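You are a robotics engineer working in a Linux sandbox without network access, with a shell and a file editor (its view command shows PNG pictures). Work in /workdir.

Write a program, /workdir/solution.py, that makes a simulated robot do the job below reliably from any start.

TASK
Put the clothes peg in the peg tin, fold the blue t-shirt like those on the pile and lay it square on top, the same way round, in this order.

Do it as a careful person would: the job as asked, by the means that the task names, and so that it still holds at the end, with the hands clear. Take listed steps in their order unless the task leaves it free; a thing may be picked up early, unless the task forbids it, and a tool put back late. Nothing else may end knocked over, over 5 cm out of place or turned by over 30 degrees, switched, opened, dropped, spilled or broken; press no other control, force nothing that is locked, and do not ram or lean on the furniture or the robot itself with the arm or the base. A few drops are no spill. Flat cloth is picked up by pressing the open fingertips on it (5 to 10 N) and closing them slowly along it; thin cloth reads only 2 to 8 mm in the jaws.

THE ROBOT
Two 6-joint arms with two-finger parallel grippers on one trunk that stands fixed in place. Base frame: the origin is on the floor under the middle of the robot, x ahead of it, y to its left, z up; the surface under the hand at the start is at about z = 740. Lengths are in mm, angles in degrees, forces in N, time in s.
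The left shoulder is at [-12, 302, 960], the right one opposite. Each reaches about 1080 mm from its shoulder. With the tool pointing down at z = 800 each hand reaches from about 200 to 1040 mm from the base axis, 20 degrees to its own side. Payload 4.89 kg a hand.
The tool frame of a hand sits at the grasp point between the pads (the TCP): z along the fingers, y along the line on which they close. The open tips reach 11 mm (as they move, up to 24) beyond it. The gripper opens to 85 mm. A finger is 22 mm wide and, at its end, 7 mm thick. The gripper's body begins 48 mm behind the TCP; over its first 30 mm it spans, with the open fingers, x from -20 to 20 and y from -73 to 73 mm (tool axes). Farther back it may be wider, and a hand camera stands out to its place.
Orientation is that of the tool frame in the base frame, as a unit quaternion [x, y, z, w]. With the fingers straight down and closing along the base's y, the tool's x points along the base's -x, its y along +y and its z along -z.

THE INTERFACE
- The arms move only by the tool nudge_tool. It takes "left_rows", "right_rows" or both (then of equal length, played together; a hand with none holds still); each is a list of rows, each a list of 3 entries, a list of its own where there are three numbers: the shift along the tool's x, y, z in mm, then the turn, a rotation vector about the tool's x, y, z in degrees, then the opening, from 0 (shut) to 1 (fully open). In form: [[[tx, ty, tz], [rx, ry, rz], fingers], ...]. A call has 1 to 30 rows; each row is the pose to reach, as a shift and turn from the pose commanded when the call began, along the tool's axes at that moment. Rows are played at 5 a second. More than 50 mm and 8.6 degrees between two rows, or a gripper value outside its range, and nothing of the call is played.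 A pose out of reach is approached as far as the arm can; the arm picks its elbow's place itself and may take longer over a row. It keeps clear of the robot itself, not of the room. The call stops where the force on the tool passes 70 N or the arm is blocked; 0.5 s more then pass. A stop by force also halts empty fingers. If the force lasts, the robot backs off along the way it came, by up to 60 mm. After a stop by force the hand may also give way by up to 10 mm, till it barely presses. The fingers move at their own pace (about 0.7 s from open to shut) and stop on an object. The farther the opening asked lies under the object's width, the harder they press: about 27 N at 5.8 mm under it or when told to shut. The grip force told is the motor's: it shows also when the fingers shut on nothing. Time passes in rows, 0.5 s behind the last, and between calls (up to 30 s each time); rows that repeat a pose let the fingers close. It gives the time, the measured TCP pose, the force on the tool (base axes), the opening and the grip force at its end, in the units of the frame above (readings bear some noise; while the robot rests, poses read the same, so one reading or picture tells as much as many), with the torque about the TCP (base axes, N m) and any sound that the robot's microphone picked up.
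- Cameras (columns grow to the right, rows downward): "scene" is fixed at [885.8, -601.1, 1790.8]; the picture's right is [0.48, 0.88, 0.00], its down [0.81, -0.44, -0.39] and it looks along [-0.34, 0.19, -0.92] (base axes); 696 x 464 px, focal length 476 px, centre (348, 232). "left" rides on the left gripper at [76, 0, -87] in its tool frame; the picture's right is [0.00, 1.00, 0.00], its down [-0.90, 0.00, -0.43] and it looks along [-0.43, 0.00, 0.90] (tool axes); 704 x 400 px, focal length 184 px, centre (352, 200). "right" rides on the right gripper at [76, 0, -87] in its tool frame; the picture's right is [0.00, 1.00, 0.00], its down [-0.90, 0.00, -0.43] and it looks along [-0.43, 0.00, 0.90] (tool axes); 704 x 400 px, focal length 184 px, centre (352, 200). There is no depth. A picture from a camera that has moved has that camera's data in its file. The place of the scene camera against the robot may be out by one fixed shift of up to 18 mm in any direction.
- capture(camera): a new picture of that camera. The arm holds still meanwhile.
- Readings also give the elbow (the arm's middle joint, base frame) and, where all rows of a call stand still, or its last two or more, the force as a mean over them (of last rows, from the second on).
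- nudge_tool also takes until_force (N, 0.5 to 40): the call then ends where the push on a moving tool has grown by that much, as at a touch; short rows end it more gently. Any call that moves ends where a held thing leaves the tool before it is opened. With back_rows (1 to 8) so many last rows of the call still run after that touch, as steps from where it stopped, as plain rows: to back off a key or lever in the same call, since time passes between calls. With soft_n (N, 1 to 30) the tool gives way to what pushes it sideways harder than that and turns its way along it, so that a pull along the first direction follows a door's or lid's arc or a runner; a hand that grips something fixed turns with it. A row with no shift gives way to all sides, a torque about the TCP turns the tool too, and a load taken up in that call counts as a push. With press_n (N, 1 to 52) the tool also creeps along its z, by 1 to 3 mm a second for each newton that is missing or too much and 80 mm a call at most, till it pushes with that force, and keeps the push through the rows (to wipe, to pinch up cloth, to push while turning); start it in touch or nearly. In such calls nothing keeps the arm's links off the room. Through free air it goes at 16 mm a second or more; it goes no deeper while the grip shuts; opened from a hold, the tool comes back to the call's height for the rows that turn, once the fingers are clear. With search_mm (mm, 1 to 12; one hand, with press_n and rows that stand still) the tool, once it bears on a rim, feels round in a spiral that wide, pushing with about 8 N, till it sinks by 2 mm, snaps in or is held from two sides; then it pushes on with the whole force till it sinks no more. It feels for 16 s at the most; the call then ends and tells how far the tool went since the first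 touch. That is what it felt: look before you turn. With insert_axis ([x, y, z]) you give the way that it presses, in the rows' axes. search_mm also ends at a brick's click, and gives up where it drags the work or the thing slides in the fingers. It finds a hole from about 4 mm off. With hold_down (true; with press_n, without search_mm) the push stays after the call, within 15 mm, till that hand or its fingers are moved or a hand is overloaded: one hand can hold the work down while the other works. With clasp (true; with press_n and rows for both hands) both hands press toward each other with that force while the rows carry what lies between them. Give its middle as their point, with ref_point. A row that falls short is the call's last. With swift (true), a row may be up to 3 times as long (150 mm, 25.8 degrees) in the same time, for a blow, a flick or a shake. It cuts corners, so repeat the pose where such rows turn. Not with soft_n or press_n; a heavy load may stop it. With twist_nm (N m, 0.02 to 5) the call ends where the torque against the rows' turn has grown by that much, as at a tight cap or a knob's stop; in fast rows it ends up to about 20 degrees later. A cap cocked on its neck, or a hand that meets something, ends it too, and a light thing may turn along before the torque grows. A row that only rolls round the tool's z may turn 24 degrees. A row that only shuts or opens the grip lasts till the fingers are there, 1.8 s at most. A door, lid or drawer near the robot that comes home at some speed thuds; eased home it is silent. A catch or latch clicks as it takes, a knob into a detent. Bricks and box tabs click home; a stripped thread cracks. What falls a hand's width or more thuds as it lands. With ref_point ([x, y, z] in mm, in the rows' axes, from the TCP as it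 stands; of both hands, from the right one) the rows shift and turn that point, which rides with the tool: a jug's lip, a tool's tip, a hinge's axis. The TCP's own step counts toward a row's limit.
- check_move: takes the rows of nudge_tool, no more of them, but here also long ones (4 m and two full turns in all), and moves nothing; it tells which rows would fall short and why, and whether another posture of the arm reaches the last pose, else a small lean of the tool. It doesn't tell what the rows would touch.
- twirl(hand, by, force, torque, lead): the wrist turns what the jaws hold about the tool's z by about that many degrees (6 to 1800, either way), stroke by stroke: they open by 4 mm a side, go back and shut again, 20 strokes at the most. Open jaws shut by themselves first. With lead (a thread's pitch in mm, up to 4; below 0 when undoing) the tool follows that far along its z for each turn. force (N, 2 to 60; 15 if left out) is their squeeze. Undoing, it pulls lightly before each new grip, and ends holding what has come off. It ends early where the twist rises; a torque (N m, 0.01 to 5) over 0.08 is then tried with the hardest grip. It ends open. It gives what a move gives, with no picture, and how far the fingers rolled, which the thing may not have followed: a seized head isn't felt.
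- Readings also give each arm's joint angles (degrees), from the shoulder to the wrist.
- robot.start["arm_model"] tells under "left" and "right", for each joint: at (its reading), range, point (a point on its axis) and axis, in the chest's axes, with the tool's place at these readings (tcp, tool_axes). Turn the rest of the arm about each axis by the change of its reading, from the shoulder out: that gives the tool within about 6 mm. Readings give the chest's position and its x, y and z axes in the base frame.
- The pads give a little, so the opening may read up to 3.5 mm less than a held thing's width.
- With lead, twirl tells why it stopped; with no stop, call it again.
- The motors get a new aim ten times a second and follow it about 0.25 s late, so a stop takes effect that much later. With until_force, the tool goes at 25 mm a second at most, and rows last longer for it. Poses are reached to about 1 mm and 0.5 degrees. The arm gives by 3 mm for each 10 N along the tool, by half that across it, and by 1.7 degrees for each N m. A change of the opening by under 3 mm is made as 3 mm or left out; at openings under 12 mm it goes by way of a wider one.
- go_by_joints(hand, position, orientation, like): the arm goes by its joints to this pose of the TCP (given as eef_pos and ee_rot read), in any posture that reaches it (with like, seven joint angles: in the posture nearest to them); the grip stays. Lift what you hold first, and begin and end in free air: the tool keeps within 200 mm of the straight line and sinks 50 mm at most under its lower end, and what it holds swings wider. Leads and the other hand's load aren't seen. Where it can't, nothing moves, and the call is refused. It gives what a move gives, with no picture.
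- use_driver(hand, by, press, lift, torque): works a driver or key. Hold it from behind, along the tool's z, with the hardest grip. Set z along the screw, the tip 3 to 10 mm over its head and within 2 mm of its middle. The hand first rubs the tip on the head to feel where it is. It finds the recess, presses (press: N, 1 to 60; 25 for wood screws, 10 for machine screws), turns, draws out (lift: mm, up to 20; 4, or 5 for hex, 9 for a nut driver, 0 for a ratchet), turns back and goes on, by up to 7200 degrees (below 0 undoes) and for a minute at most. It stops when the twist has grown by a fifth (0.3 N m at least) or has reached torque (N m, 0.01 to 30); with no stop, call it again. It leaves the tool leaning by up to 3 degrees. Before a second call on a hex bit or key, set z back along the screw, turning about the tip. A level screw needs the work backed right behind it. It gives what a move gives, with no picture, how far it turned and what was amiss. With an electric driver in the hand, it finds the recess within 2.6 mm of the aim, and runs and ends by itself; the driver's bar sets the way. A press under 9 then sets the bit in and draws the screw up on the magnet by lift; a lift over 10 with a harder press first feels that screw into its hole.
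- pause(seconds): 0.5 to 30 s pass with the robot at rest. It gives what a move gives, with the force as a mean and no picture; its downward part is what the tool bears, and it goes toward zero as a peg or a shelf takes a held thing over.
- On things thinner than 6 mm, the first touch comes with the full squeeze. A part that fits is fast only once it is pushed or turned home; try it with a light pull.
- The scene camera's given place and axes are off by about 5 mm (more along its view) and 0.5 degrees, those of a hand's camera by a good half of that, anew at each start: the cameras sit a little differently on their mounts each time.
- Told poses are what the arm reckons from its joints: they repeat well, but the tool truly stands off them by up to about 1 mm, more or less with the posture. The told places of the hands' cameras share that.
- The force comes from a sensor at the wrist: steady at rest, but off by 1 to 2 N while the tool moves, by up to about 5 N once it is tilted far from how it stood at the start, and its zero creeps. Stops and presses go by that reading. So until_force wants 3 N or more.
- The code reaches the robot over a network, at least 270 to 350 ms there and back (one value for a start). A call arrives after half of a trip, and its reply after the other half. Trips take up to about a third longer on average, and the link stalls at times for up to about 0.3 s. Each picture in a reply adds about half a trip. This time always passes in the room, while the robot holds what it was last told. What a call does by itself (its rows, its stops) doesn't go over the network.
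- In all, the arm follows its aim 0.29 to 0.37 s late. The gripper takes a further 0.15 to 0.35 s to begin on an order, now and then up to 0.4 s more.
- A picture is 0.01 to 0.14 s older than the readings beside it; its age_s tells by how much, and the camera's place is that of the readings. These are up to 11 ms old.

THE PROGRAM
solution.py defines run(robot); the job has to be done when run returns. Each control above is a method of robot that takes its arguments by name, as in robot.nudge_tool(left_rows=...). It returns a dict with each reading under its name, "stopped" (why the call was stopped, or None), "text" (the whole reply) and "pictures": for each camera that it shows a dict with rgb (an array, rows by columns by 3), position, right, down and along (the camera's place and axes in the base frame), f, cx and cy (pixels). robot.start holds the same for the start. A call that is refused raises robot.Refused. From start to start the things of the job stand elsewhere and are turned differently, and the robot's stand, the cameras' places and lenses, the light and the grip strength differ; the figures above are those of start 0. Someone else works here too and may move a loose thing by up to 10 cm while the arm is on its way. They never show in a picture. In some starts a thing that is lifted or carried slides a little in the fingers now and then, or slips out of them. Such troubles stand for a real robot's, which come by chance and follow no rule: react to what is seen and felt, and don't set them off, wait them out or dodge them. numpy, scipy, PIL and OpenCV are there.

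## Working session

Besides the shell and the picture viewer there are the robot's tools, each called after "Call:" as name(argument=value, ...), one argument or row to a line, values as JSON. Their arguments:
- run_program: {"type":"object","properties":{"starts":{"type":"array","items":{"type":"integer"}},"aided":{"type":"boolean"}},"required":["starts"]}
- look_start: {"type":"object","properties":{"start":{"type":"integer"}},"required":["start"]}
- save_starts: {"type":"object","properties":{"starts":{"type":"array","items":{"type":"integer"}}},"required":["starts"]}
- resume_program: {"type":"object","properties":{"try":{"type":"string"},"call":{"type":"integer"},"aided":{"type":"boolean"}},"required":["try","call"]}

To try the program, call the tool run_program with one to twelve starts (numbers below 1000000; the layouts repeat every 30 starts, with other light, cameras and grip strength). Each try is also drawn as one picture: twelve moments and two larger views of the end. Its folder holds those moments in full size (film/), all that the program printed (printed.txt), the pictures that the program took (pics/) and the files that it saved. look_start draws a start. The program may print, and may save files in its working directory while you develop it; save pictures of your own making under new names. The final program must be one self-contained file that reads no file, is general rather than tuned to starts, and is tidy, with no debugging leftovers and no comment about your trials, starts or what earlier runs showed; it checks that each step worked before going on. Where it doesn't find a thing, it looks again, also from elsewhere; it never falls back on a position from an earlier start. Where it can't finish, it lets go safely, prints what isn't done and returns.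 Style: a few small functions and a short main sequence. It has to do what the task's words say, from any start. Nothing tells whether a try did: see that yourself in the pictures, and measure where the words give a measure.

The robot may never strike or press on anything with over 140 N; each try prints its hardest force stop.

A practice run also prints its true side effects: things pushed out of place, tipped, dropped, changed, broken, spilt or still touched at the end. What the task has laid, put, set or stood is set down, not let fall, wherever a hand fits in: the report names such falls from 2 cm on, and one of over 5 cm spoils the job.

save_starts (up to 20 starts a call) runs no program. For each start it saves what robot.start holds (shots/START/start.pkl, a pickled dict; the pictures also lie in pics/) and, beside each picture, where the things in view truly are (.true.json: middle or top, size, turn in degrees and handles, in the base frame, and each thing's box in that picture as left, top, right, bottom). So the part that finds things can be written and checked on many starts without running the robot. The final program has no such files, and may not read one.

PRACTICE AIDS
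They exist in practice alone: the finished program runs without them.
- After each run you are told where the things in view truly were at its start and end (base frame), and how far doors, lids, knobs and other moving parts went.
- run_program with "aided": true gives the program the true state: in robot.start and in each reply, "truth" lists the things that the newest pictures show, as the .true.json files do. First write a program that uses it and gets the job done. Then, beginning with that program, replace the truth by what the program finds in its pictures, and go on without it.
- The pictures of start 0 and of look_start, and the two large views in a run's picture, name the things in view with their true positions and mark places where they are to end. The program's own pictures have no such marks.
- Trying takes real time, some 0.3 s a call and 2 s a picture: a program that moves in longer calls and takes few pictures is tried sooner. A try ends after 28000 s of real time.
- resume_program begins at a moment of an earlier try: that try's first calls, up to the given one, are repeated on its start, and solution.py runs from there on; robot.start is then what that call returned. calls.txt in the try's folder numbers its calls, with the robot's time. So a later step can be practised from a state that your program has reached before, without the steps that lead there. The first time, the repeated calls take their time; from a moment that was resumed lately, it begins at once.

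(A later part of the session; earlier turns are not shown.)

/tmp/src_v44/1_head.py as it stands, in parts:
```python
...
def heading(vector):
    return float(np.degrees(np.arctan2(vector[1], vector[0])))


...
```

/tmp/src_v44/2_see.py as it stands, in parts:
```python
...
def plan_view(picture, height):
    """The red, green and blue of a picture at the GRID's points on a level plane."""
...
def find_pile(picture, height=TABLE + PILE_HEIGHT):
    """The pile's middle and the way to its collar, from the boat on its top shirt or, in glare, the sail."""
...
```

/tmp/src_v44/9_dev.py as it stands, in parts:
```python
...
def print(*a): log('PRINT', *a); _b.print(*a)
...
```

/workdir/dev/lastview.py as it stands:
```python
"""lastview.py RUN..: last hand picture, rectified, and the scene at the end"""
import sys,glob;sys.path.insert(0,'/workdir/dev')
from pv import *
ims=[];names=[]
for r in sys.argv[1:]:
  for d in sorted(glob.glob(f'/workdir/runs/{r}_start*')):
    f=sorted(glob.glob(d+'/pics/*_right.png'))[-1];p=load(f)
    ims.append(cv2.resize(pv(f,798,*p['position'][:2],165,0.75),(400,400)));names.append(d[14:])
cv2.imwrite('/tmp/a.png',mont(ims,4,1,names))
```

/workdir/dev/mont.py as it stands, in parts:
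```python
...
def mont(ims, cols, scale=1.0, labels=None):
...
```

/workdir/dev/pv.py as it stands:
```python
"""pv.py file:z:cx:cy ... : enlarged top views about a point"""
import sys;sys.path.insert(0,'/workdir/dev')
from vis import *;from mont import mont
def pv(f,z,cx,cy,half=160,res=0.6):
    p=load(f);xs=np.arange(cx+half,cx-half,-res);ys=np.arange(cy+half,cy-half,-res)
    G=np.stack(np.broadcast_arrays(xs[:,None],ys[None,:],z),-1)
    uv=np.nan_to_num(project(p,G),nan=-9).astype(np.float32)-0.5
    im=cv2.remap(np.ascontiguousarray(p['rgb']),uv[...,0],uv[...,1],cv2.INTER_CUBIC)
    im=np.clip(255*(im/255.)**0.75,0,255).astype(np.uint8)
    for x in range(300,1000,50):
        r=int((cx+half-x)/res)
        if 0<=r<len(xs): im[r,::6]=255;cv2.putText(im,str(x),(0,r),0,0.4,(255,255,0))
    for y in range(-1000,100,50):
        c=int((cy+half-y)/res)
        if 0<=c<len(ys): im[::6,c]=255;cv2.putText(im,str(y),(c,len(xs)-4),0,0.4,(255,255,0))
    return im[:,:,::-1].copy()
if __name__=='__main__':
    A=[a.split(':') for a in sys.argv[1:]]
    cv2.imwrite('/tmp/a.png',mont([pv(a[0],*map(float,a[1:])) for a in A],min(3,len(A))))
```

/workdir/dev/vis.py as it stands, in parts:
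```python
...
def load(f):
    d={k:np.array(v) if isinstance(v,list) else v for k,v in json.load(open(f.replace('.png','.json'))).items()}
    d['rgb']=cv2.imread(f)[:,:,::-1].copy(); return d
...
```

Call:
run_program(
  starts=[2003,2004,2005,2006,2007,2008,2009,2010,2011,2012,2013,2014],
)

```text
start 2003: the program ran to its end; ended at 1412 s after 410 calls; force stops 0; side effects: none; picture: runs/047_start2003/film.png
truly, at the start (base frame, mm): clothes peg middle [548.0, -120.0, 748.0], turned -127.0 degrees; peg tin middle [719.0, -764.0, 765.0], turned -91.0 degrees; blue t-shirt middle [561.0, -371.0, 772.0], its own corners (two of the hem, then the upper outer ends) [[482.0, -375.0, 741.0], [554.0, -367.0, 741.0], [610.0, -469.0, 741.0], [506.0, -294.0, 741.0]], the middle of its top edge [645.0, -394.0, 745.0], 20% lying open; folded t-shirt middle [498.0, -810.0, 771.0], turned -83.0 degrees; folded t-shirt middle [502.0, -804.0, 750.0], turned -84.0 degrees; coffee jug middle [827.0, 200.0, 975.0], turned 0.0 degrees; radio tuning knob middle [949.0, 141.0, 956.0], turned to 0.0 degrees (shut 0.0, open 270.0)
truly, at the end (base frame, mm): clothes peg middle [718.0, -637.0, 752.0], turned 122.0 degrees; peg tin middle [718.0, -635.0, 765.0], turned -149.0 degrees; blue t-shirt middle [528.0, -232.0, 746.0], its own corners (two of the hem, then the upper outer ends) [[565.0, -453.0, 742.0], [479.0, -424.0, 756.0], [577.0, -108.0, 750.0], [732.0, -156.0, 743.0]], the middle of its top edge [505.0, -46.0, 742.0], 66% lying open; coffee jug middle [827.0, 200.0, 975.0], turned 0.0 degrees; tablet dish middle [690.0, 395.0, 910.0], turned 180.0 degrees
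truly, parts that move: radio tuning knob turns from 0 (shut) to 270 (open) degrees: 0 at the start, 0 to 0 on the way, 0 at the end; radio volume knob turns from 0 (shut) to 270 (open) degrees: 0 at the start, 0 to 0 on the way, 0 at the end
Setback: the shirt does not lie neatly on the pile
Setback: the pile did not come along
Setback: the first side is not folded straight
Setback: the first side is not folded straight
Not done: the t-shirt does not lie neatly folded on the pile.

start 2004: the program ran to its end; ended at 457 s after 143 calls; force stops 0; side effects: none; picture: runs/047_start2004/film.png
truly, at the start (base frame, mm): clothes peg middle [551.0, -130.0, 748.0], turned -88.0 degrees; peg tin middle [718.0, -768.0, 765.0], turned -68.0 degrees; blue t-shirt middle [555.0, -389.0, 772.0], its own corners (two of the hem, then the upper outer ends) [[634.0, -385.0, 741.0], [562.0, -393.0, 741.0], [506.0, -291.0, 741.0], [610.0, -466.0, 741.0]], the middle of its top edge [471.0, -366.0, 745.0], 21% lying open; coffee jug middle [827.0, 200.0, 975.0], turned 0.0 degrees; folded t-shirt middle [504.0, -826.0, 771.0], turned -88.0 degrees; folded t-shirt middle [508.0, -824.0, 750.0], turned -89.0 degrees; radio tuning knob middle [949.0, 141.0, 956.0], turned to 0.0 degrees (shut 0.0, open 270.0); radio volume knob middle [949.0, 188.0, 956.0], turned to 0.0 degrees (shut 0.0, open 270.0)
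truly, at the end (base frame, mm): clothes peg middle [717.0, -768.0, 752.0], turned 0.0 degrees; peg tin middle [718.0, -768.0, 765.0], turned -68.0 degrees; blue t-shirt middle [512.0, -825.0, 796.0], its own corners (two of the hem, then the upper outer ends) [[602.0, -759.0, 791.0], [602.0, -872.0, 783.0], [567.0, -778.0, 804.0], [520.0, -821.0, 794.0]], the middle of its top edge [624.0, -813.0, 781.0], 27% lying open; folded t-shirt middle [510.0, -822.0, 771.0], turned -88.0 degrees; folded t-shirt middle [516.0, -817.0, 750.0], turned -88.0 degrees; coffee jug middle [827.0, 200.0, 975.0], turned 0.0 degrees; tablet dish middle [690.0, 395.0, 910.0], turned 180.0 degrees
truly, parts that move: radio tuning knob turns from 0 (shut) to 270 (open) degrees: 0 at the start, 0 to 0 on the way, 0 at the end; radio volume knob turns from 0 (shut) to 270 (open) degrees: 0 at the start, 0 to 0 on the way, 0 at the end
Setback: the peg was missed
Done.

start 2005: the program ran to its end; ended at 450 s after 140 calls; force stops 0; side effects: none; picture: runs/047_start2005/film.png
truly, at the start (base frame, mm): clothes peg middle [514.0, -84.0, 748.0], turned -69.0 degrees; peg tin middle [704.0, -773.0, 765.0], turned -74.0 degrees; blue t-shirt middle [555.0, -389.0, 772.0], its own corners (two of the hem, then the upper outer ends) [[634.0, -385.0, 741.0], [562.0, -393.0, 741.0], [506.0, -291.0, 741.0], [610.0, -466.0, 741.0]], the middle of its top edge [470.0, -366.0, 745.0], 21% lying open; coffee jug middle [827.0, 200.0, 975.0], turned 0.0 degrees; folded t-shirt middle [490.0, -832.0, 771.0], turned -92.0 degrees; folded t-shirt middle [492.0, -834.0, 750.0], turned -93.0 degrees; radio tuning knob middle [949.0, 141.0, 956.0], turned to 0.0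 degrees (shut 0.0, open 270.0)
truly, at the end (base frame, mm): clothes peg middle [705.0, -775.0, 752.0], turned 0.0 degrees; peg tin middle [704.0, -773.0, 765.0], turned -74.0 degrees; blue t-shirt middle [490.0, -830.0, 795.0], its own corners (two of the hem, then the upper outer ends) [[589.0, -787.0, 793.0], [587.0, -871.0, 783.0], [541.0, -777.0, 801.0], [500.0, -864.0, 795.0]], the middle of its top edge [605.0, -840.0, 783.0], 27% lying open; folded t-shirt middle [501.0, -828.0, 771.0], turned -92.0 degrees; folded t-shirt middle [504.0, -832.0, 750.0], turned -92.0 degrees; coffee jug middle [827.0, 200.0, 975.0], turned 0.0 degrees; tablet dish middle [690.0, 395.0, 910.0], turned 180.0 degrees
truly, parts that move: radio tuning knob turns from 0 (shut) to 270 (open) degrees: 0 at the start, 0 to 0 on the way, 0 at the end; radio volume knob turns from 0 (shut) to 270 (open) degrees: 0 at the start, 0 to 0 on the way, 0 at the end
Done.

start 2006: the program ran to its end; ended at 360 s after 108 calls; force stops 0; side effects: none; picture: runs/047_start2006/film.png
truly, at the start (base frame, mm): clothes peg middle [511.0, -65.0, 748.0], turned -62.0 degrees; peg tin middle [717.0, -727.0, 765.0], turned -89.0 degrees; blue t-shirt middle [555.0, -389.0, 772.0], its own corners (two of the hem, then the upper outer ends) [[634.0, -385.0, 741.0], [562.0, -393.0, 741.0], [506.0, -291.0, 741.0], [610.0, -466.0, 741.0]], the middle of its top edge [471.0, -366.0, 745.0], 21% lying open; folded t-shirt middle [497.0, -813.0, 771.0], turned -91.0 degrees; folded t-shirt middle [499.0, -814.0, 750.0], turned -92.0 degrees
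truly, at the end (base frame, mm): clothes peg middle [715.0, -731.0, 752.0], turned -2.0 degrees; peg tin middle [717.0, -728.0, 765.0], turned -89.0 degrees; blue t-shirt middle [500.0, -824.0, 796.0], its own corners (two of the hem, then the upper outer ends) [[579.0, -778.0, 786.0], [564.0, -864.0, 788.0], [559.0, -783.0, 805.0], [533.0, -851.0, 791.0]], the middle of its top edge [625.0, -822.0, 773.0], 29% lying open; folded t-shirt middle [504.0, -811.0, 771.0], turned -90.0 degrees; folded t-shirt middle [509.0, -810.0, 750.0], turned -90.0 degrees; coffee jug middle [827.0, 200.0, 975.0], turned 0.0 degrees; tablet dish middle [690.0, 395.0, 910.0], turned 180.0 degrees
truly, parts that move: radio tuning knob turns from 0 (shut) to 270 (open) degrees: 0 at the start, 0 to 0 on the way, 0 at the end; radio volume knob turns from 0 (shut) to 270 (open) degrees: 0 at the start, 0 to 0 on the way, 0 at the end
Done.

start 2007: the program ran to its end; ended at 366 s after 117 calls; force stops 0; side effects: none; picture: runs/047_start2007/film.png
truly, at the start (base frame, mm): clothes peg middle [553.0, -152.0, 748.0], turned -122.0 degrees; peg tin middle [713.0, -760.0, 765.0], turned -102.0 degrees; blue t-shirt middle [561.0, -371.0, 772.0], its own corners (two of the hem, then the upper outer ends) [[482.0, -375.0, 741.0], [554.0, -367.0, 741.0], [610.0, -469.0, 741.0], [506.0, -294.0, 741.0]], the middle of its top edge [645.0, -394.0, 745.0], 20% lying open; folded t-shirt middle [489.0, -782.0, 771.0], turned -90.0 degrees; folded t-shirt middle [491.0, -782.0, 750.0], turned -91.0 degrees; coffee jug middle [827.0, 200.0, 975.0], turned 0.0 degrees
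truly, at the end (base frame, mm): clothes peg middle [714.0, -760.0, 752.0], turned -178.0 degrees; peg tin middle [713.0, -760.0, 765.0], turned -102.0 degrees; blue t-shirt middle [481.0, -776.0, 795.0], its own corners (two of the hem, then the upper outer ends) [[564.0, -707.0, 787.0], [567.0, -821.0, 783.0], [528.0, -723.0, 804.0], [494.0, -793.0, 798.0]], the middle of its top edge [601.0, -766.0, 783.0], 27% lying open; folded t-shirt middle [492.0, -777.0, 771.0], turned -88.0 degrees; folded t-shirt middle [497.0, -771.0, 750.0], turned -88.0 degrees; coffee jug middle [827.0, 200.0, 975.0], turned 0.0 degrees; tablet dish middle [690.0, 395.0, 910.0], turned 180.0 degrees
truly, parts that move: radio tuning knob turns from 0 (shut) to 270 (open) degrees: 0 at the start, 0 to 0 on the way, 0 at the end; radio volume knob turns from 0 (shut) to 270 (open) degrees: 0 at the start, 0 to 0 on the way, 0 at the end
Done.

start 2008: the program ran to its end; ended at 626 s after 192 calls; force stops 0; side effects: none; picture: runs/047_start2008/film.png
truly, at the start (base frame, mm): clothes peg middle [525.0, -88.0, 748.0], turned -58.0 degrees; peg tin middle [713.0, -768.0, 765.0], turned -74.0 degrees; blue t-shirt middle [557.0, -367.0, 774.0], its own corners (two of the hem, then the upper outer ends) [[565.0, -323.0, 741.0], [585.0, -374.0, 742.0], [567.0, -483.0, 741.0], [500.0, -327.0, 741.0]], the middle of its top edge [557.0, -397.0, 796.0], 18% lying open; folded t-shirt middle [490.0, -786.0, 771.0], turned -89.0 degrees; folded t-shirt middle [493.0, -786.0, 750.0], turned -90.0 degrees; coffee jug middle [827.0, 200.0, 975.0], turned 0.0 degrees
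truly, at the end (base frame, mm): clothes peg middle [714.0, -761.0, 752.0], turned 2.0 degrees; peg tin middle [713.0, -768.0, 765.0], turned -74.0 degrees; blue t-shirt middle [483.0, -772.0, 799.0], its own corners (two of the hem, then the upper outer ends) [[546.0, -669.0, 779.0], [554.0, -806.0, 789.0], [540.0, -730.0, 799.0], [510.0, -810.0, 807.0]], the middle of its top edge [605.0, -765.0, 783.0], 27% lying open; folded t-shirt middle [495.0, -774.0, 771.0], turned -87.0 degrees; folded t-shirt middle [500.0, -768.0, 750.0], turned -86.0 degrees; coffee jug middle [827.0, 200.0, 975.0], turned 0.0 degrees; tablet dish middle [690.0, 395.0, 910.0], turned 180.0 degrees
truly, parts that move: radio tuning knob turns from 0 (shut) to 270 (open) degrees: 0 at the start, 0 to 0 on the way, 0 at the end; radio volume knob turns from 0 (shut) to 270 (open) degrees: 0 at the start, 0 to 0 on the way, 0 at the end
Done.

start 2009: the program ran to its end; ended at 343 s after 108 calls; force stops 0; side effects: none; picture: runs/047_start2009/film.png
truly, at the start (base frame, mm): clothes peg middle [542.0, -149.0, 748.0], turned -102.0 degrees; peg tin middle [706.0, -761.0, 765.0], turned -108.0 degrees; blue t-shirt middle [555.0, -389.0, 772.0], its own corners (two of the hem, then the upper outer ends) [[634.0, -385.0, 741.0], [562.0, -393.0, 741.0], [506.0, -291.0, 741.0], [610.0, -466.0, 741.0]], the middle of its top edge [470.0, -366.0, 745.0], 21% lying open; folded t-shirt middle [485.0, -775.0, 771.0], turned -89.0 degrees; coffee jug middle [827.0, 200.0, 975.0], turned 0.0 degrees
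truly, at the end (base frame, mm): clothes peg middle [705.0, -761.0, 752.0], turned 178.0 degrees; peg tin middle [706.0, -761.0, 765.0], turned -108.0 degrees; blue t-shirt middle [471.0, -768.0, 795.0], its own corners (two of the hem, then the upper outer ends) [[566.0, -714.0, 791.0], [578.0, -801.0, 783.0], [500.0, -708.0, 802.0], [480.0, -777.0, 792.0]], the middle of its top edge [579.0, -763.0, 787.0], 26% lying open; folded t-shirt middle [487.0, -770.0, 771.0], turned -85.0 degrees; folded t-shirt middle [493.0, -760.0, 750.0], turned -85.0 degrees; coffee jug middle [827.0, 200.0, 975.0], turned 0.0 degrees; tablet dish middle [690.0, 395.0, 910.0], turned 180.0 degrees
truly, parts that move: radio tuning knob turns from 0 (shut) to 270 (open) degrees: 0 at the start, 0 to 0 on the way, 0 at the end; radio volume knob turns from 0 (shut) to 270 (open) degrees: 0 at the start, 0 to 0 on the way, 0 at the end
Done.

start 2010: the program ran to its end; ended at 407 s after 127 calls; force stops 0; side effects: none; picture: runs/047_start2010/film.png
truly, at the start (base frame, mm): clothes peg middle [554.0, -98.0, 748.0], turned -100.0 degrees; peg tin middle [722.0, -810.0, 765.0], turned -93.0 degrees; blue t-shirt middle [557.0, -367.0, 774.0], its own corners (two of the hem, then the upper outer ends) [[565.0, -323.0, 741.0], [585.0, -374.0, 742.0], [567.0, -483.0, 741.0], [500.0, -327.0, 741.0]], the middle of its top edge [557.0, -397.0, 796.0], 18% lying open; folded t-shirt middle [496.0, -799.0, 771.0], turned -95.0 degrees; folded t-shirt middle [498.0, -803.0, 750.0], turned -96.0 degrees; coffee jug middle [827.0, 200.0, 975.0], turned 0.0 degrees
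truly, at the end (base frame, mm): clothes peg middle [720.0, -811.0, 752.0], turned 180.0 degrees; peg tin middle [722.0, -810.0, 765.0], turned -93.0 degrees; blue t-shirt middle [490.0, -788.0, 796.0], its own corners (two of the hem, then the upper outer ends) [[581.0, -707.0, 787.0], [567.0, -856.0, 785.0], [545.0, -729.0, 804.0], [514.0, -826.0, 790.0]], the middle of its top edge [607.0, -796.0, 783.0], 27% lying open; folded t-shirt middle [499.0, -794.0, 771.0], turned -94.0 degrees; folded t-shirt middle [503.0, -795.0, 750.0], turned -93.0 degrees; coffee jug middle [827.0, 200.0, 975.0], turned 0.0 degrees; tablet dish middle [690.0, 395.0, 910.0], turned 180.0 degrees
truly, parts that move: radio tuning knob turns from 0 (shut) to 270 (open) degrees: 0 at the start, 0 to 0 on the way, 0 at the end; radio volume knob turns from 0 (shut) to 270 (open) degrees: 0 at the start, 0 to 0 on the way, 0 at the end
Setback: the left hand fell short
Setback: the left hand fell short
Done.

start 2011: the program ran to its end; ended at 593 s after 184 calls; force stops 0; side effects: none; picture: runs/047_start2011/film.png
truly, at the start (base frame, mm): clothes peg middle [564.0, -149.0, 748.0], turned -67.0 degrees; peg tin middle [724.0, -800.0, 765.0], turned -90.0 degrees; blue t-shirt middle [561.0, -371.0, 772.0], its own corners (two of the hem, then the upper outer ends) [[482.0, -375.0, 741.0], [554.0, -367.0, 741.0], [610.0, -469.0, 741.0], [506.0, -294.0, 741.0]], the middle of its top edge [645.0, -394.0, 745.0], 20% lying open; folded t-shirt middle [484.0, -789.0, 771.0], turned -89.0 degrees; folded t-shirt middle [487.0, -788.0, 750.0], turned -90.0 degrees
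truly, at the end (base frame, mm): clothes peg middle [725.0, -798.0, 752.0], turned 2.0 degrees; peg tin middle [724.0, -800.0, 765.0], turned -90.0 degrees; blue t-shirt middle [487.0, -774.0, 795.0], its own corners (two of the hem, then the upper outer ends) [[565.0, -677.0, 783.0], [577.0, -798.0, 789.0], [546.0, -734.0, 798.0], [510.0, -794.0, 803.0]], the middle of its top edge [600.0, -774.0, 783.0], 28% lying open; folded t-shirt middle [493.0, -781.0, 771.0], turned -88.0 degrees; folded t-shirt middle [499.0, -776.0, 750.0], turned -87.0 degrees; coffee jug middle [827.0, 200.0, 975.0], turned 0.0 degrees; tablet dish middle [690.0, 395.0, 910.0], turned 180.0 degrees
truly, parts that move: radio tuning knob turns from 0 (shut) to 270 (open) degrees: 0 at the start, 0 to 0 on the way, 0 at the end; radio volume knob turns from 0 (shut) to 270 (open) degrees: 0 at the start, 0 to 0 on the way, 0 at the end
Setback: the first side is not folded straight
Done.

start 2012: the program ran to its end; ended at 339 s after 108 calls; force stops 0; side effects: none; picture: runs/047_start2012/film.png
truly, at the start (base frame, mm): clothes peg middle [525.0, -94.0, 748.0], turned -115.0 degrees; peg tin middle [722.0, -745.0, 765.0], turned -80.0 degrees; blue t-shirt middle [555.0, -389.0, 772.0], its own corners (two of the hem, then the upper outer ends) [[634.0, -385.0, 741.0], [562.0, -393.0, 741.0], [506.0, -291.0, 741.0], [610.0, -466.0, 741.0]], the middle of its top edge [470.0, -366.0, 745.0], 21% lying open; folded t-shirt middle [502.0, -779.0, 771.0], turned -86.0 degrees; folded t-shirt middle [506.0, -776.0, 750.0], turned -88.0 degrees; coffee jug middle [827.0, 200.0, 975.0], turned 0.0 degrees
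truly, at the end (base frame, mm): clothes peg middle [725.0, -747.0, 752.0], turned -178.0 degrees; peg tin middle [722.0, -745.0, 765.0], turned -80.0 degrees; blue t-shirt middle [520.0, -784.0, 795.0], its own corners (two of the hem, then the upper outer ends) [[609.0, -731.0, 791.0], [603.0, -799.0, 788.0], [557.0, -753.0, 800.0], [560.0, -813.0, 800.0]], the middle of its top edge [637.0, -787.0, 780.0], 29% lying open; folded t-shirt middle [521.0, -773.0, 771.0], turned -87.0 degrees; folded t-shirt middle [526.0, -773.0, 750.0], turned -87.0 degrees; coffee jug middle [827.0, 200.0, 975.0], turned 0.0 degrees; tablet dish middle [690.0, 395.0, 910.0], turned 180.0 degrees
truly, parts that move: radio tuning knob turns from 0 (shut) to 270 (open) degrees: 0 at the start, 0 to 0 on the way, 0 at the end; radio volume knob turns from 0 (shut) to 270 (open) degrees: 0 at the start, 0 to 0 on the way, 0 at the end
Done.

start 2013: the program ran to its end; ended at 303 s after 99 calls; force stops 0; side effects: none; picture: runs/047_start2013/film.png
truly, at the start (base frame, mm): clothes peg middle [548.0, -90.0, 748.0], turned -67.0 degrees; peg tin middle [718.0, -754.0, 765.0], turned -99.0 degrees; blue t-shirt middle [555.0, -389.0, 772.0], its own corners (two of the hem, then the upper outer ends) [[634.0, -385.0, 741.0], [562.0, -393.0, 741.0], [506.0, -291.0, 741.0], [610.0, -466.0, 741.0]], the middle of its top edge [471.0, -366.0, 745.0], 21% lying open; coffee jug middle [827.0, 200.0, 975.0], turned 0.0 degrees
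truly, at the end (base frame, mm): clothes peg middle [723.0, -756.0, 752.0], turned 0.0 degrees; peg tin middle [718.0, -754.0, 765.0], turned -99.0 degrees; blue t-shirt middle [511.0, -843.0, 794.0], its own corners (two of the hem, then the upper outer ends) [[557.0, -772.0, 787.0], [602.0, -872.0, 787.0], [574.0, -800.0, 795.0], [538.0, -849.0, 791.0]], the middle of its top edge [625.0, -825.0, 766.0], 29% lying open; folded t-shirt middle [505.0, -835.0, 771.0], turned -82.0 degrees; folded t-shirt middle [510.0, -826.0, 750.0], turned -83.0 degrees; coffee jug middle [827.0, 200.0, 975.0], turned 0.0 degrees; tablet dish middle [690.0, 395.0, 910.0], turned 180.0 degrees
truly, parts that move: radio tuning knob turns from 0 (shut) to 270 (open) degrees: 0 at the start, 0 to 0 on the way, 0 at the end; radio volume knob turns from 0 (shut) to 270 (open) degrees: 0 at the start, 0 to 0 on the way, 0 at the end
Done.

start 2014: the program ran to its end; ended at 1050 s after 314 calls; force stops 0; side effects: none; picture: runs/047_start2014/film.png
truly, at the start (base frame, mm): clothes peg middle [518.0, -81.0, 748.0], turned -108.0 degrees; peg tin middle [722.0, -768.0, 765.0], turned -82.0 degrees; blue t-shirt middle [559.0, -393.0, 774.0], its own corners (two of the hem, then the upper outer ends) [[551.0, -437.0, 741.0], [531.0, -386.0, 742.0], [548.0, -277.0, 741.0], [616.0, -433.0, 741.0]], the middle of its top edge [559.0, -364.0, 796.0], 18% lying open; folded t-shirt middle [496.0, -786.0, 771.0], turned -92.0 degrees; folded t-shirt middle [498.0, -787.0, 750.0], turned -93.0 degrees
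truly, at the end (base frame, mm): clothes peg middle [724.0, -769.0, 752.0], turned -178.0 degrees; peg tin middle [722.0, -768.0, 765.0], turned -82.0 degrees; blue t-shirt middle [505.0, -788.0, 795.0], its own corners (two of the hem, then the upper outer ends) [[585.0, -727.0, 784.0], [592.0, -864.0, 782.0], [569.0, -744.0, 801.0], [538.0, -816.0, 793.0]], the middle of its top edge [625.0, -797.0, 777.0], 29% lying open; folded t-shirt middle [502.0, -780.0, 771.0], turned -93.0 degrees; folded t-shirt middle [505.0, -784.0, 750.0], turned -93.0 degrees; coffee jug middle [827.0, 200.0, 975.0], turned 0.0 degrees; tablet dish middle [690.0, 395.0, 910.0], turned 180.0 degrees
truly, parts that move: radio tuning knob turns from 0 (shut) to 270 (open) degrees: 0 at the start, 0 to 0 on the way, 0 at the end; radio volume knob turns from 0 (shut) to 270 (open) degrees: 0 at the start, 0 to 0 on the way, 0 at the end
Setback: stopped in row 26 (right hand): the held thing left the tool; the commanded pose is now the measured one
Setback: the shirt does not lie neatly on the pile
Setback: the left hand caught no cloth
Done.
```

```bash
cd /workdir; python dev/lastview.py 047
```

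```text
(no output)
```

View /tmp/a.png

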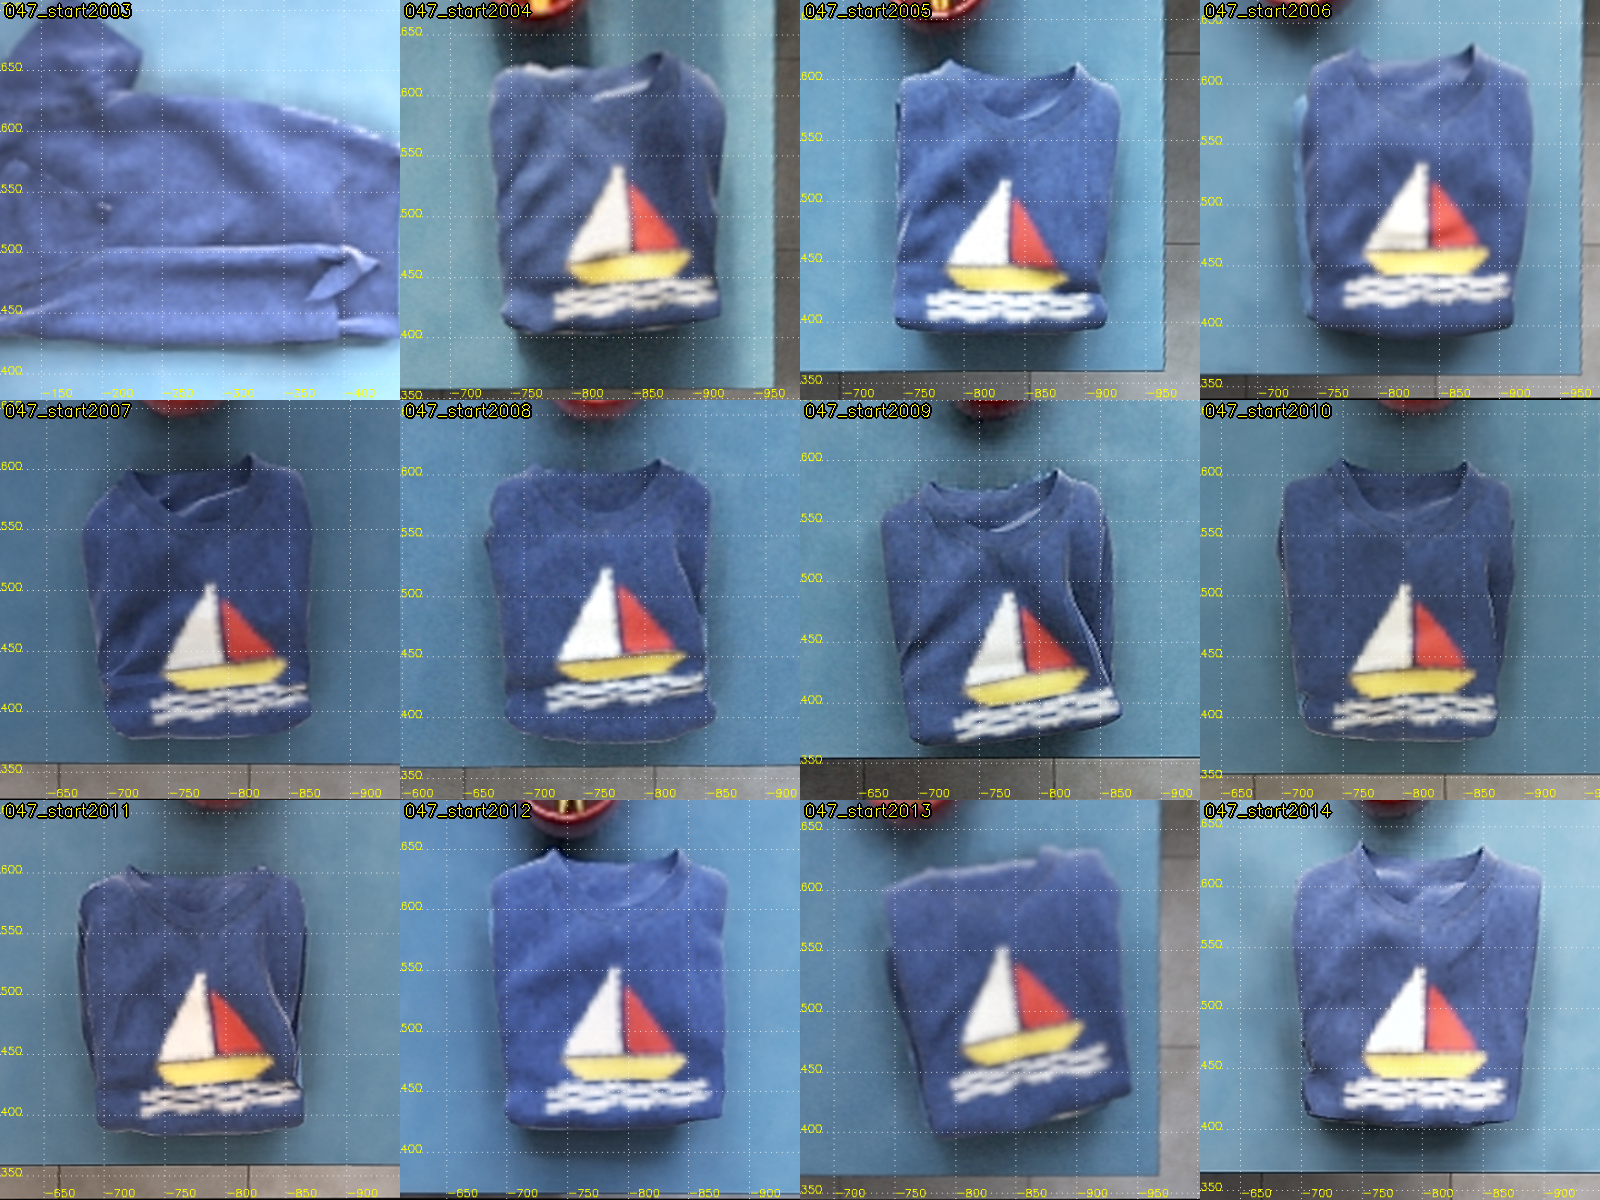

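View /workdir/runs/047_start2003/film.png

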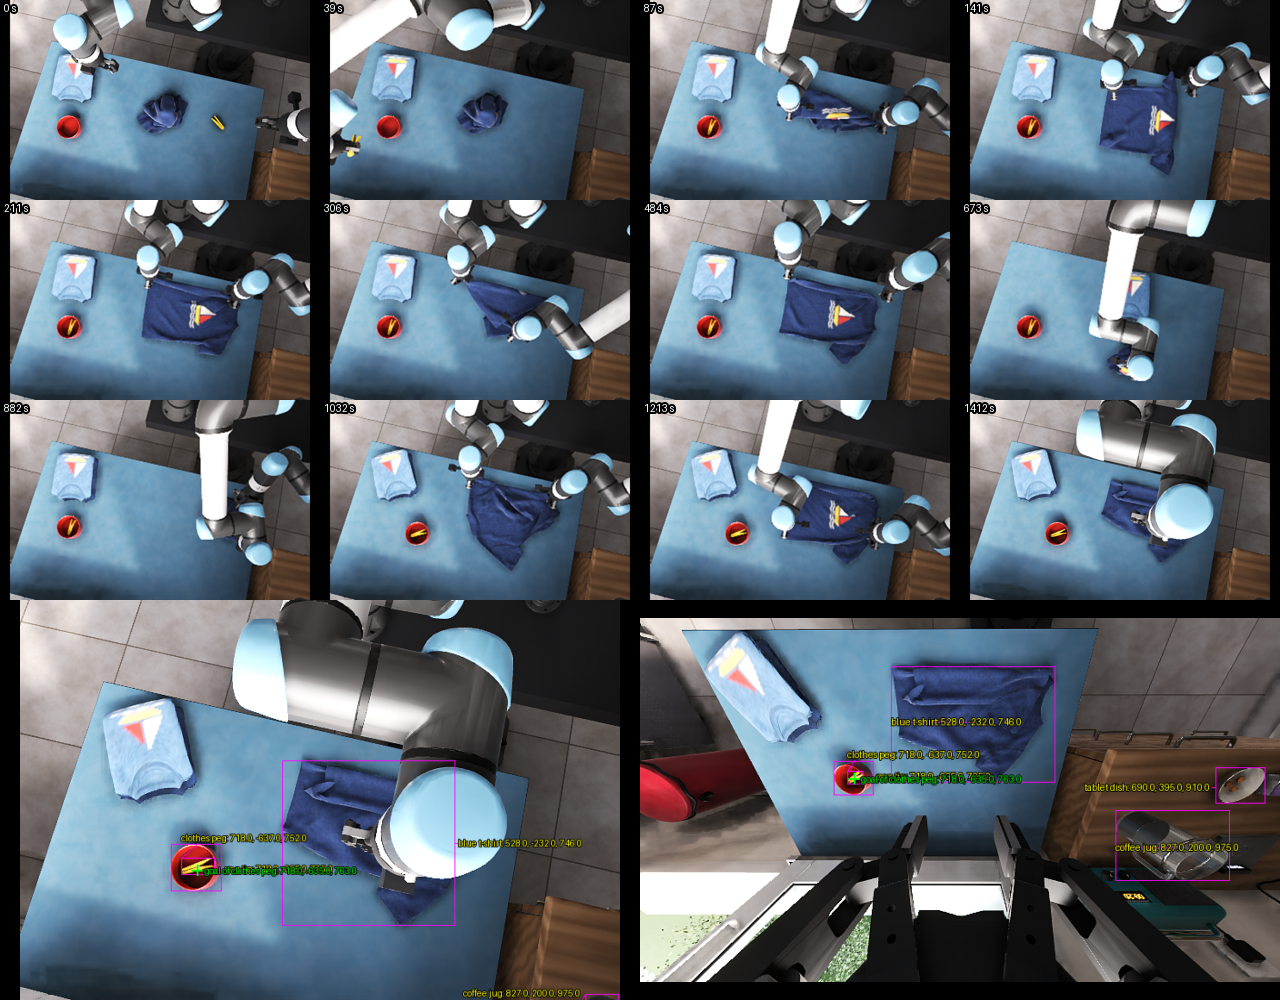

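```bash
cd /workdir; cat > dev/t_seq.py <<'E'
import sys,glob;sys.path.insert(0,'/workdir/dev')
from pv import *
import vis
exec(''.join(open(f).read() for f in sorted(glob.glob('/workdir/src/[1-4]_*.py'))))
d=sys.argv[1];fs=sorted(glob.glob(f'/workdir/runs/{d}/pics/*_right.png'));a,b=map(int,sys.argv[2].split(':'))
T=[l.split()[:2] for l in open(f'/workdir/runs/{d}/calls.txt') if 'capture' in l]
ims=[];names=[]
for i,f in list(enumerate(fs))[a:b]:
    p=load(f)
    if len(sys.argv)>3: print(i,T[i-1],p['position'].round(),[(m.round().tolist(),round(heading(u),1)) for m,u in filter(None,(find_pile(p,782),))])
    ims.append(cv2.resize(plan_view(p,760).transpose(1,2,0)[::-1,::-1,::-1].astype(np.uint8)[60:],None,fx=.72,fy=.72));names.append(f'{i} #{T[i-1][0]} {T[i-1][1]}')
cv2.imwrite('/tmp/a.png',mont(ims,4,1,names))
print(len(fs))
E
python dev/t_seq.py 047_start2003 22:50 p
```

```text
22 ['120', '385.7'] [ 542. -279. 1300.] [([496.0, -797.0], 8.0)]
23 ['129', '420.0'] [ 543. -280. 1300.] [([524.0, -152.0], 89.0)]
24 ['138', '454.0'] [ 544. -280. 1299.] [([497.0, -799.0], 5.5)]
25 ['147', '488.0'] [ 544. -282. 1300.] [([527.0, -148.0], 97.0)]
26 ['156', '521.0'] [ 542. -280. 1301.] []
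27 ['163', '546.8'] [ 541. -280. 1300.] []
28 ['170', '573.4'] [ 543. -279. 1302.] []
29 ['172', '575.3'] [ 542. -280. 1301.] [([498.0, -798.0], 6.5)]
30 ['174', '579.9'] [ 459. -799. 1126.] [([493.0, -809.0], 6.0)]
31 ['179', '601.1'] [ 451. -353. 1128.] [([484.0, -358.0], 8.0)]
32 ['187', '636.8'] [ 483. -359. 1207.] [([515.0, -387.0], 3.5)]
33 ['191', '642.9'] [ 543. -280. 1300.] [([512.0, -392.0], 3.5)]
34 ['201', '680.1'] [ 542. -279. 1300.] [([477.0, -360.0], 7.5)]
35 ['203', '682.9'] [ 441. -358. 1128.] [([475.0, -360.0], 8.0)]
36 ['208', '703.1'] [ 457. -809. 1128.] [([489.0, -814.0], 7.0)]
37 ['210', '708.8'] [ 540. -281. 1301.] [([493.0, -803.0], 6.5)]
38 ['218', '739.9'] [ 543. -280. 1301.] []
39 ['227', '773.7'] [ 543. -281. 1300.] [([494.0, -803.0], 7.5)]
40 ['236', '808.3'] [ 541. -280. 1300.] [([527.0, -132.0], 101.5)]
41 ['245', '838.1'] [ 543. -282. 1301.] []
42 ['252', '863.9'] [ 542. -280. 1301.] [([492.0, -802.0], 8.5)]
43 ['259', '888.6'] [ 542. -280. 1301.] [([492.0, -803.0], 8.5)]
44 ['261', '890.5'] [ 542. -280. 1300.] [([493.0, -804.0], 6.5)]
45 ['263', '895.9'] [ 450. -803. 1128.] [([627.0, -794.0], -156.5)]
46 ['268', '919.2'] [ 451. -332. 1128.] [([452.0, -777.0], 29.0)]
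47 ['272', '925.8'] [ 544. -280. 1301.] [([455.0, -779.0], 28.5)]
48 ['274', '930.1'] [ 410. -778. 1127.] [([451.0, -788.0], 27.0)]
49 ['278', '942.7'] [ 456. -810. 1128.] [([485.0, -815.0], 28.0)]
66
```

View /tmp/a.png

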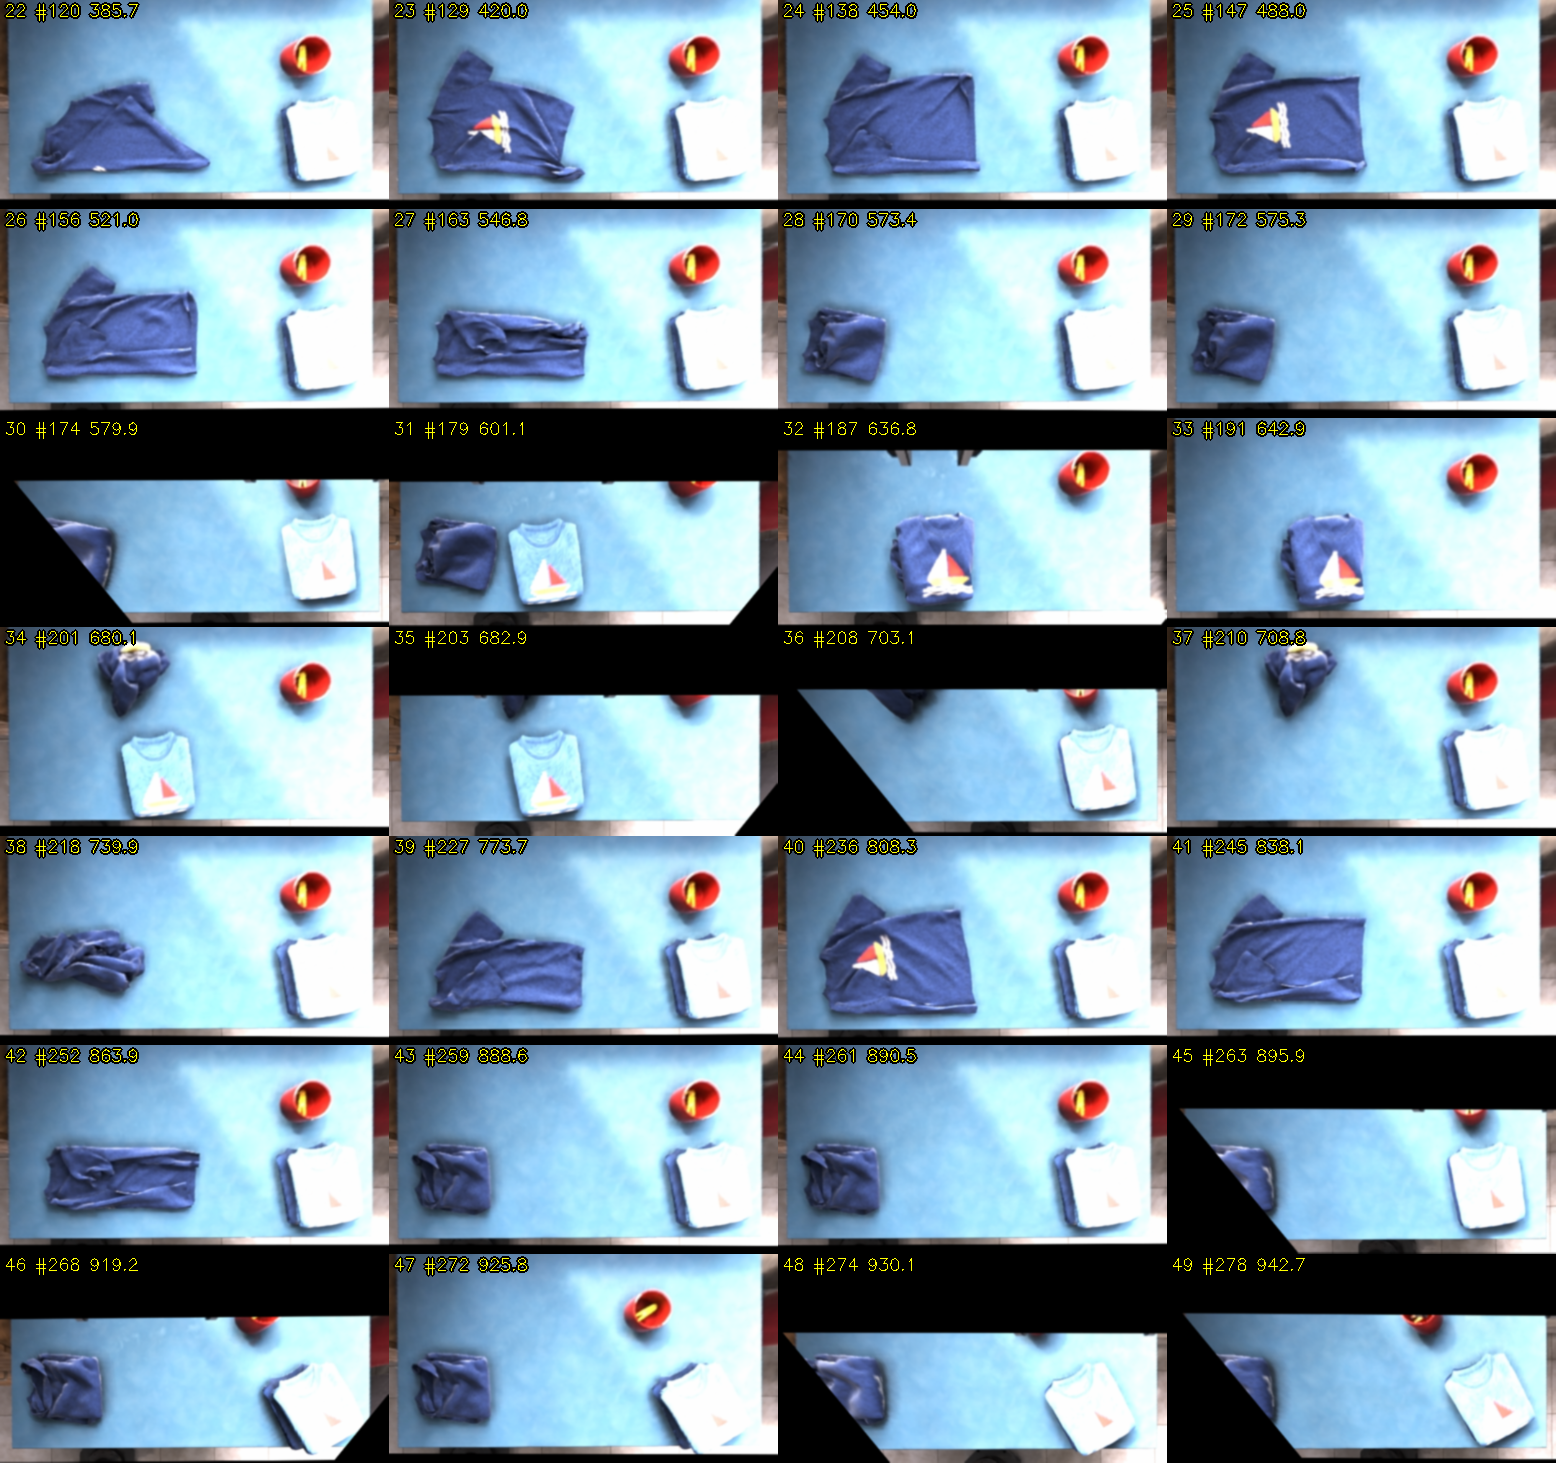

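```bash
cd /workdir; python dev/t_seq.py 047_start2003 10:22; cp /tmp/a.png /tmp/a1.png; python dev/t_seq.py 047_start2003 50:66; python -c "
import cv2,numpy as np
cv2.imwrite('/tmp/a.png',np.vstack([cv2.imread('/tmp/a1.png'),cv2.imread('/tmp/a.png')]))"
```

```text
66
66
```

View /tmp/a.png

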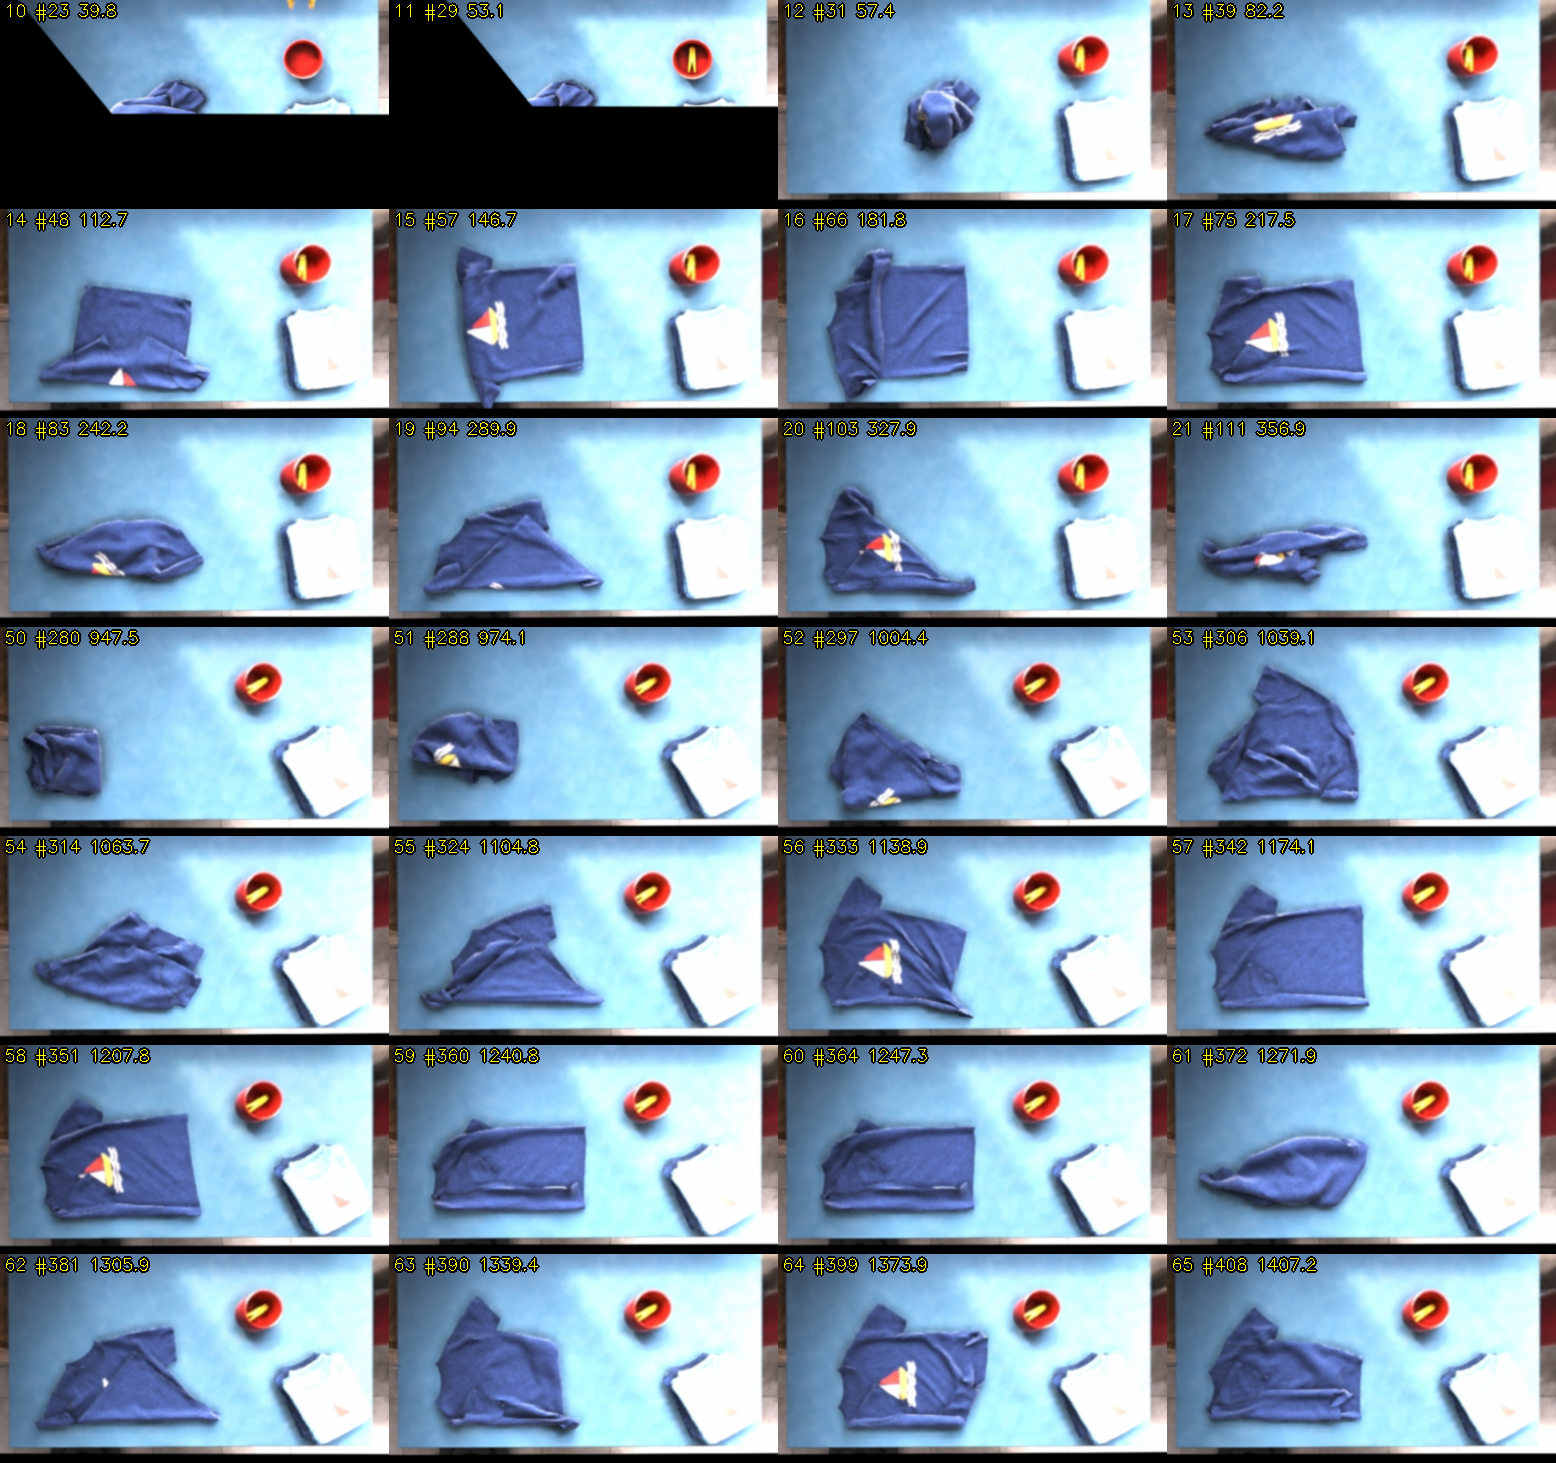

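```bash
cd /workdir; python - <<'E'
import sys,glob;sys.path.insert(0,'/workdir/dev')
from pv import *
ims=[];names=[]
for s in (2004,2013,2012):
    fs=sorted(glob.glob(f'runs/047_start{s}/pics/*_right.png'))
    for k,(cx,cy) in ((-9,(520,-170)),(-8,(520,-170)),(-7,(520,-170)),(-3,None),(-2,None)):
        p=load(fs[k]);c=(cx,cy) if False else None
        ims.append(None)
ims=[]
for s in (2004,2013,2012):
    fs=sorted(glob.glob(f'runs/047_start{s}/pics/*_right.png'))
    for k in (-9,-8,-7,-3,-2):
        p=load(fs[k]);c=(530,-130) if k<-4 else (p['position'][0]+(20 if k==-3 else 50),p['position'][1])
        ims.append(cv2.resize(pv(fs[k],752 if k<-4 else 795,*c,160,1),(320,320)));names.append(f'{s} {k}')
cv2.imwrite('/tmp/a.png',mont(ims,5,1,names))
cv2.imwrite('/tmp/b.png',np.hstack([cv2.imread(f'runs/047_start{s}/film.png')[600:,:640] for s in (2004,2013)]))
E
```

```text
Traceback (most recent call last):
  File "<stdin>", line 6, in <module>
TypeError: cannot unpack non-iterable NoneType object
```

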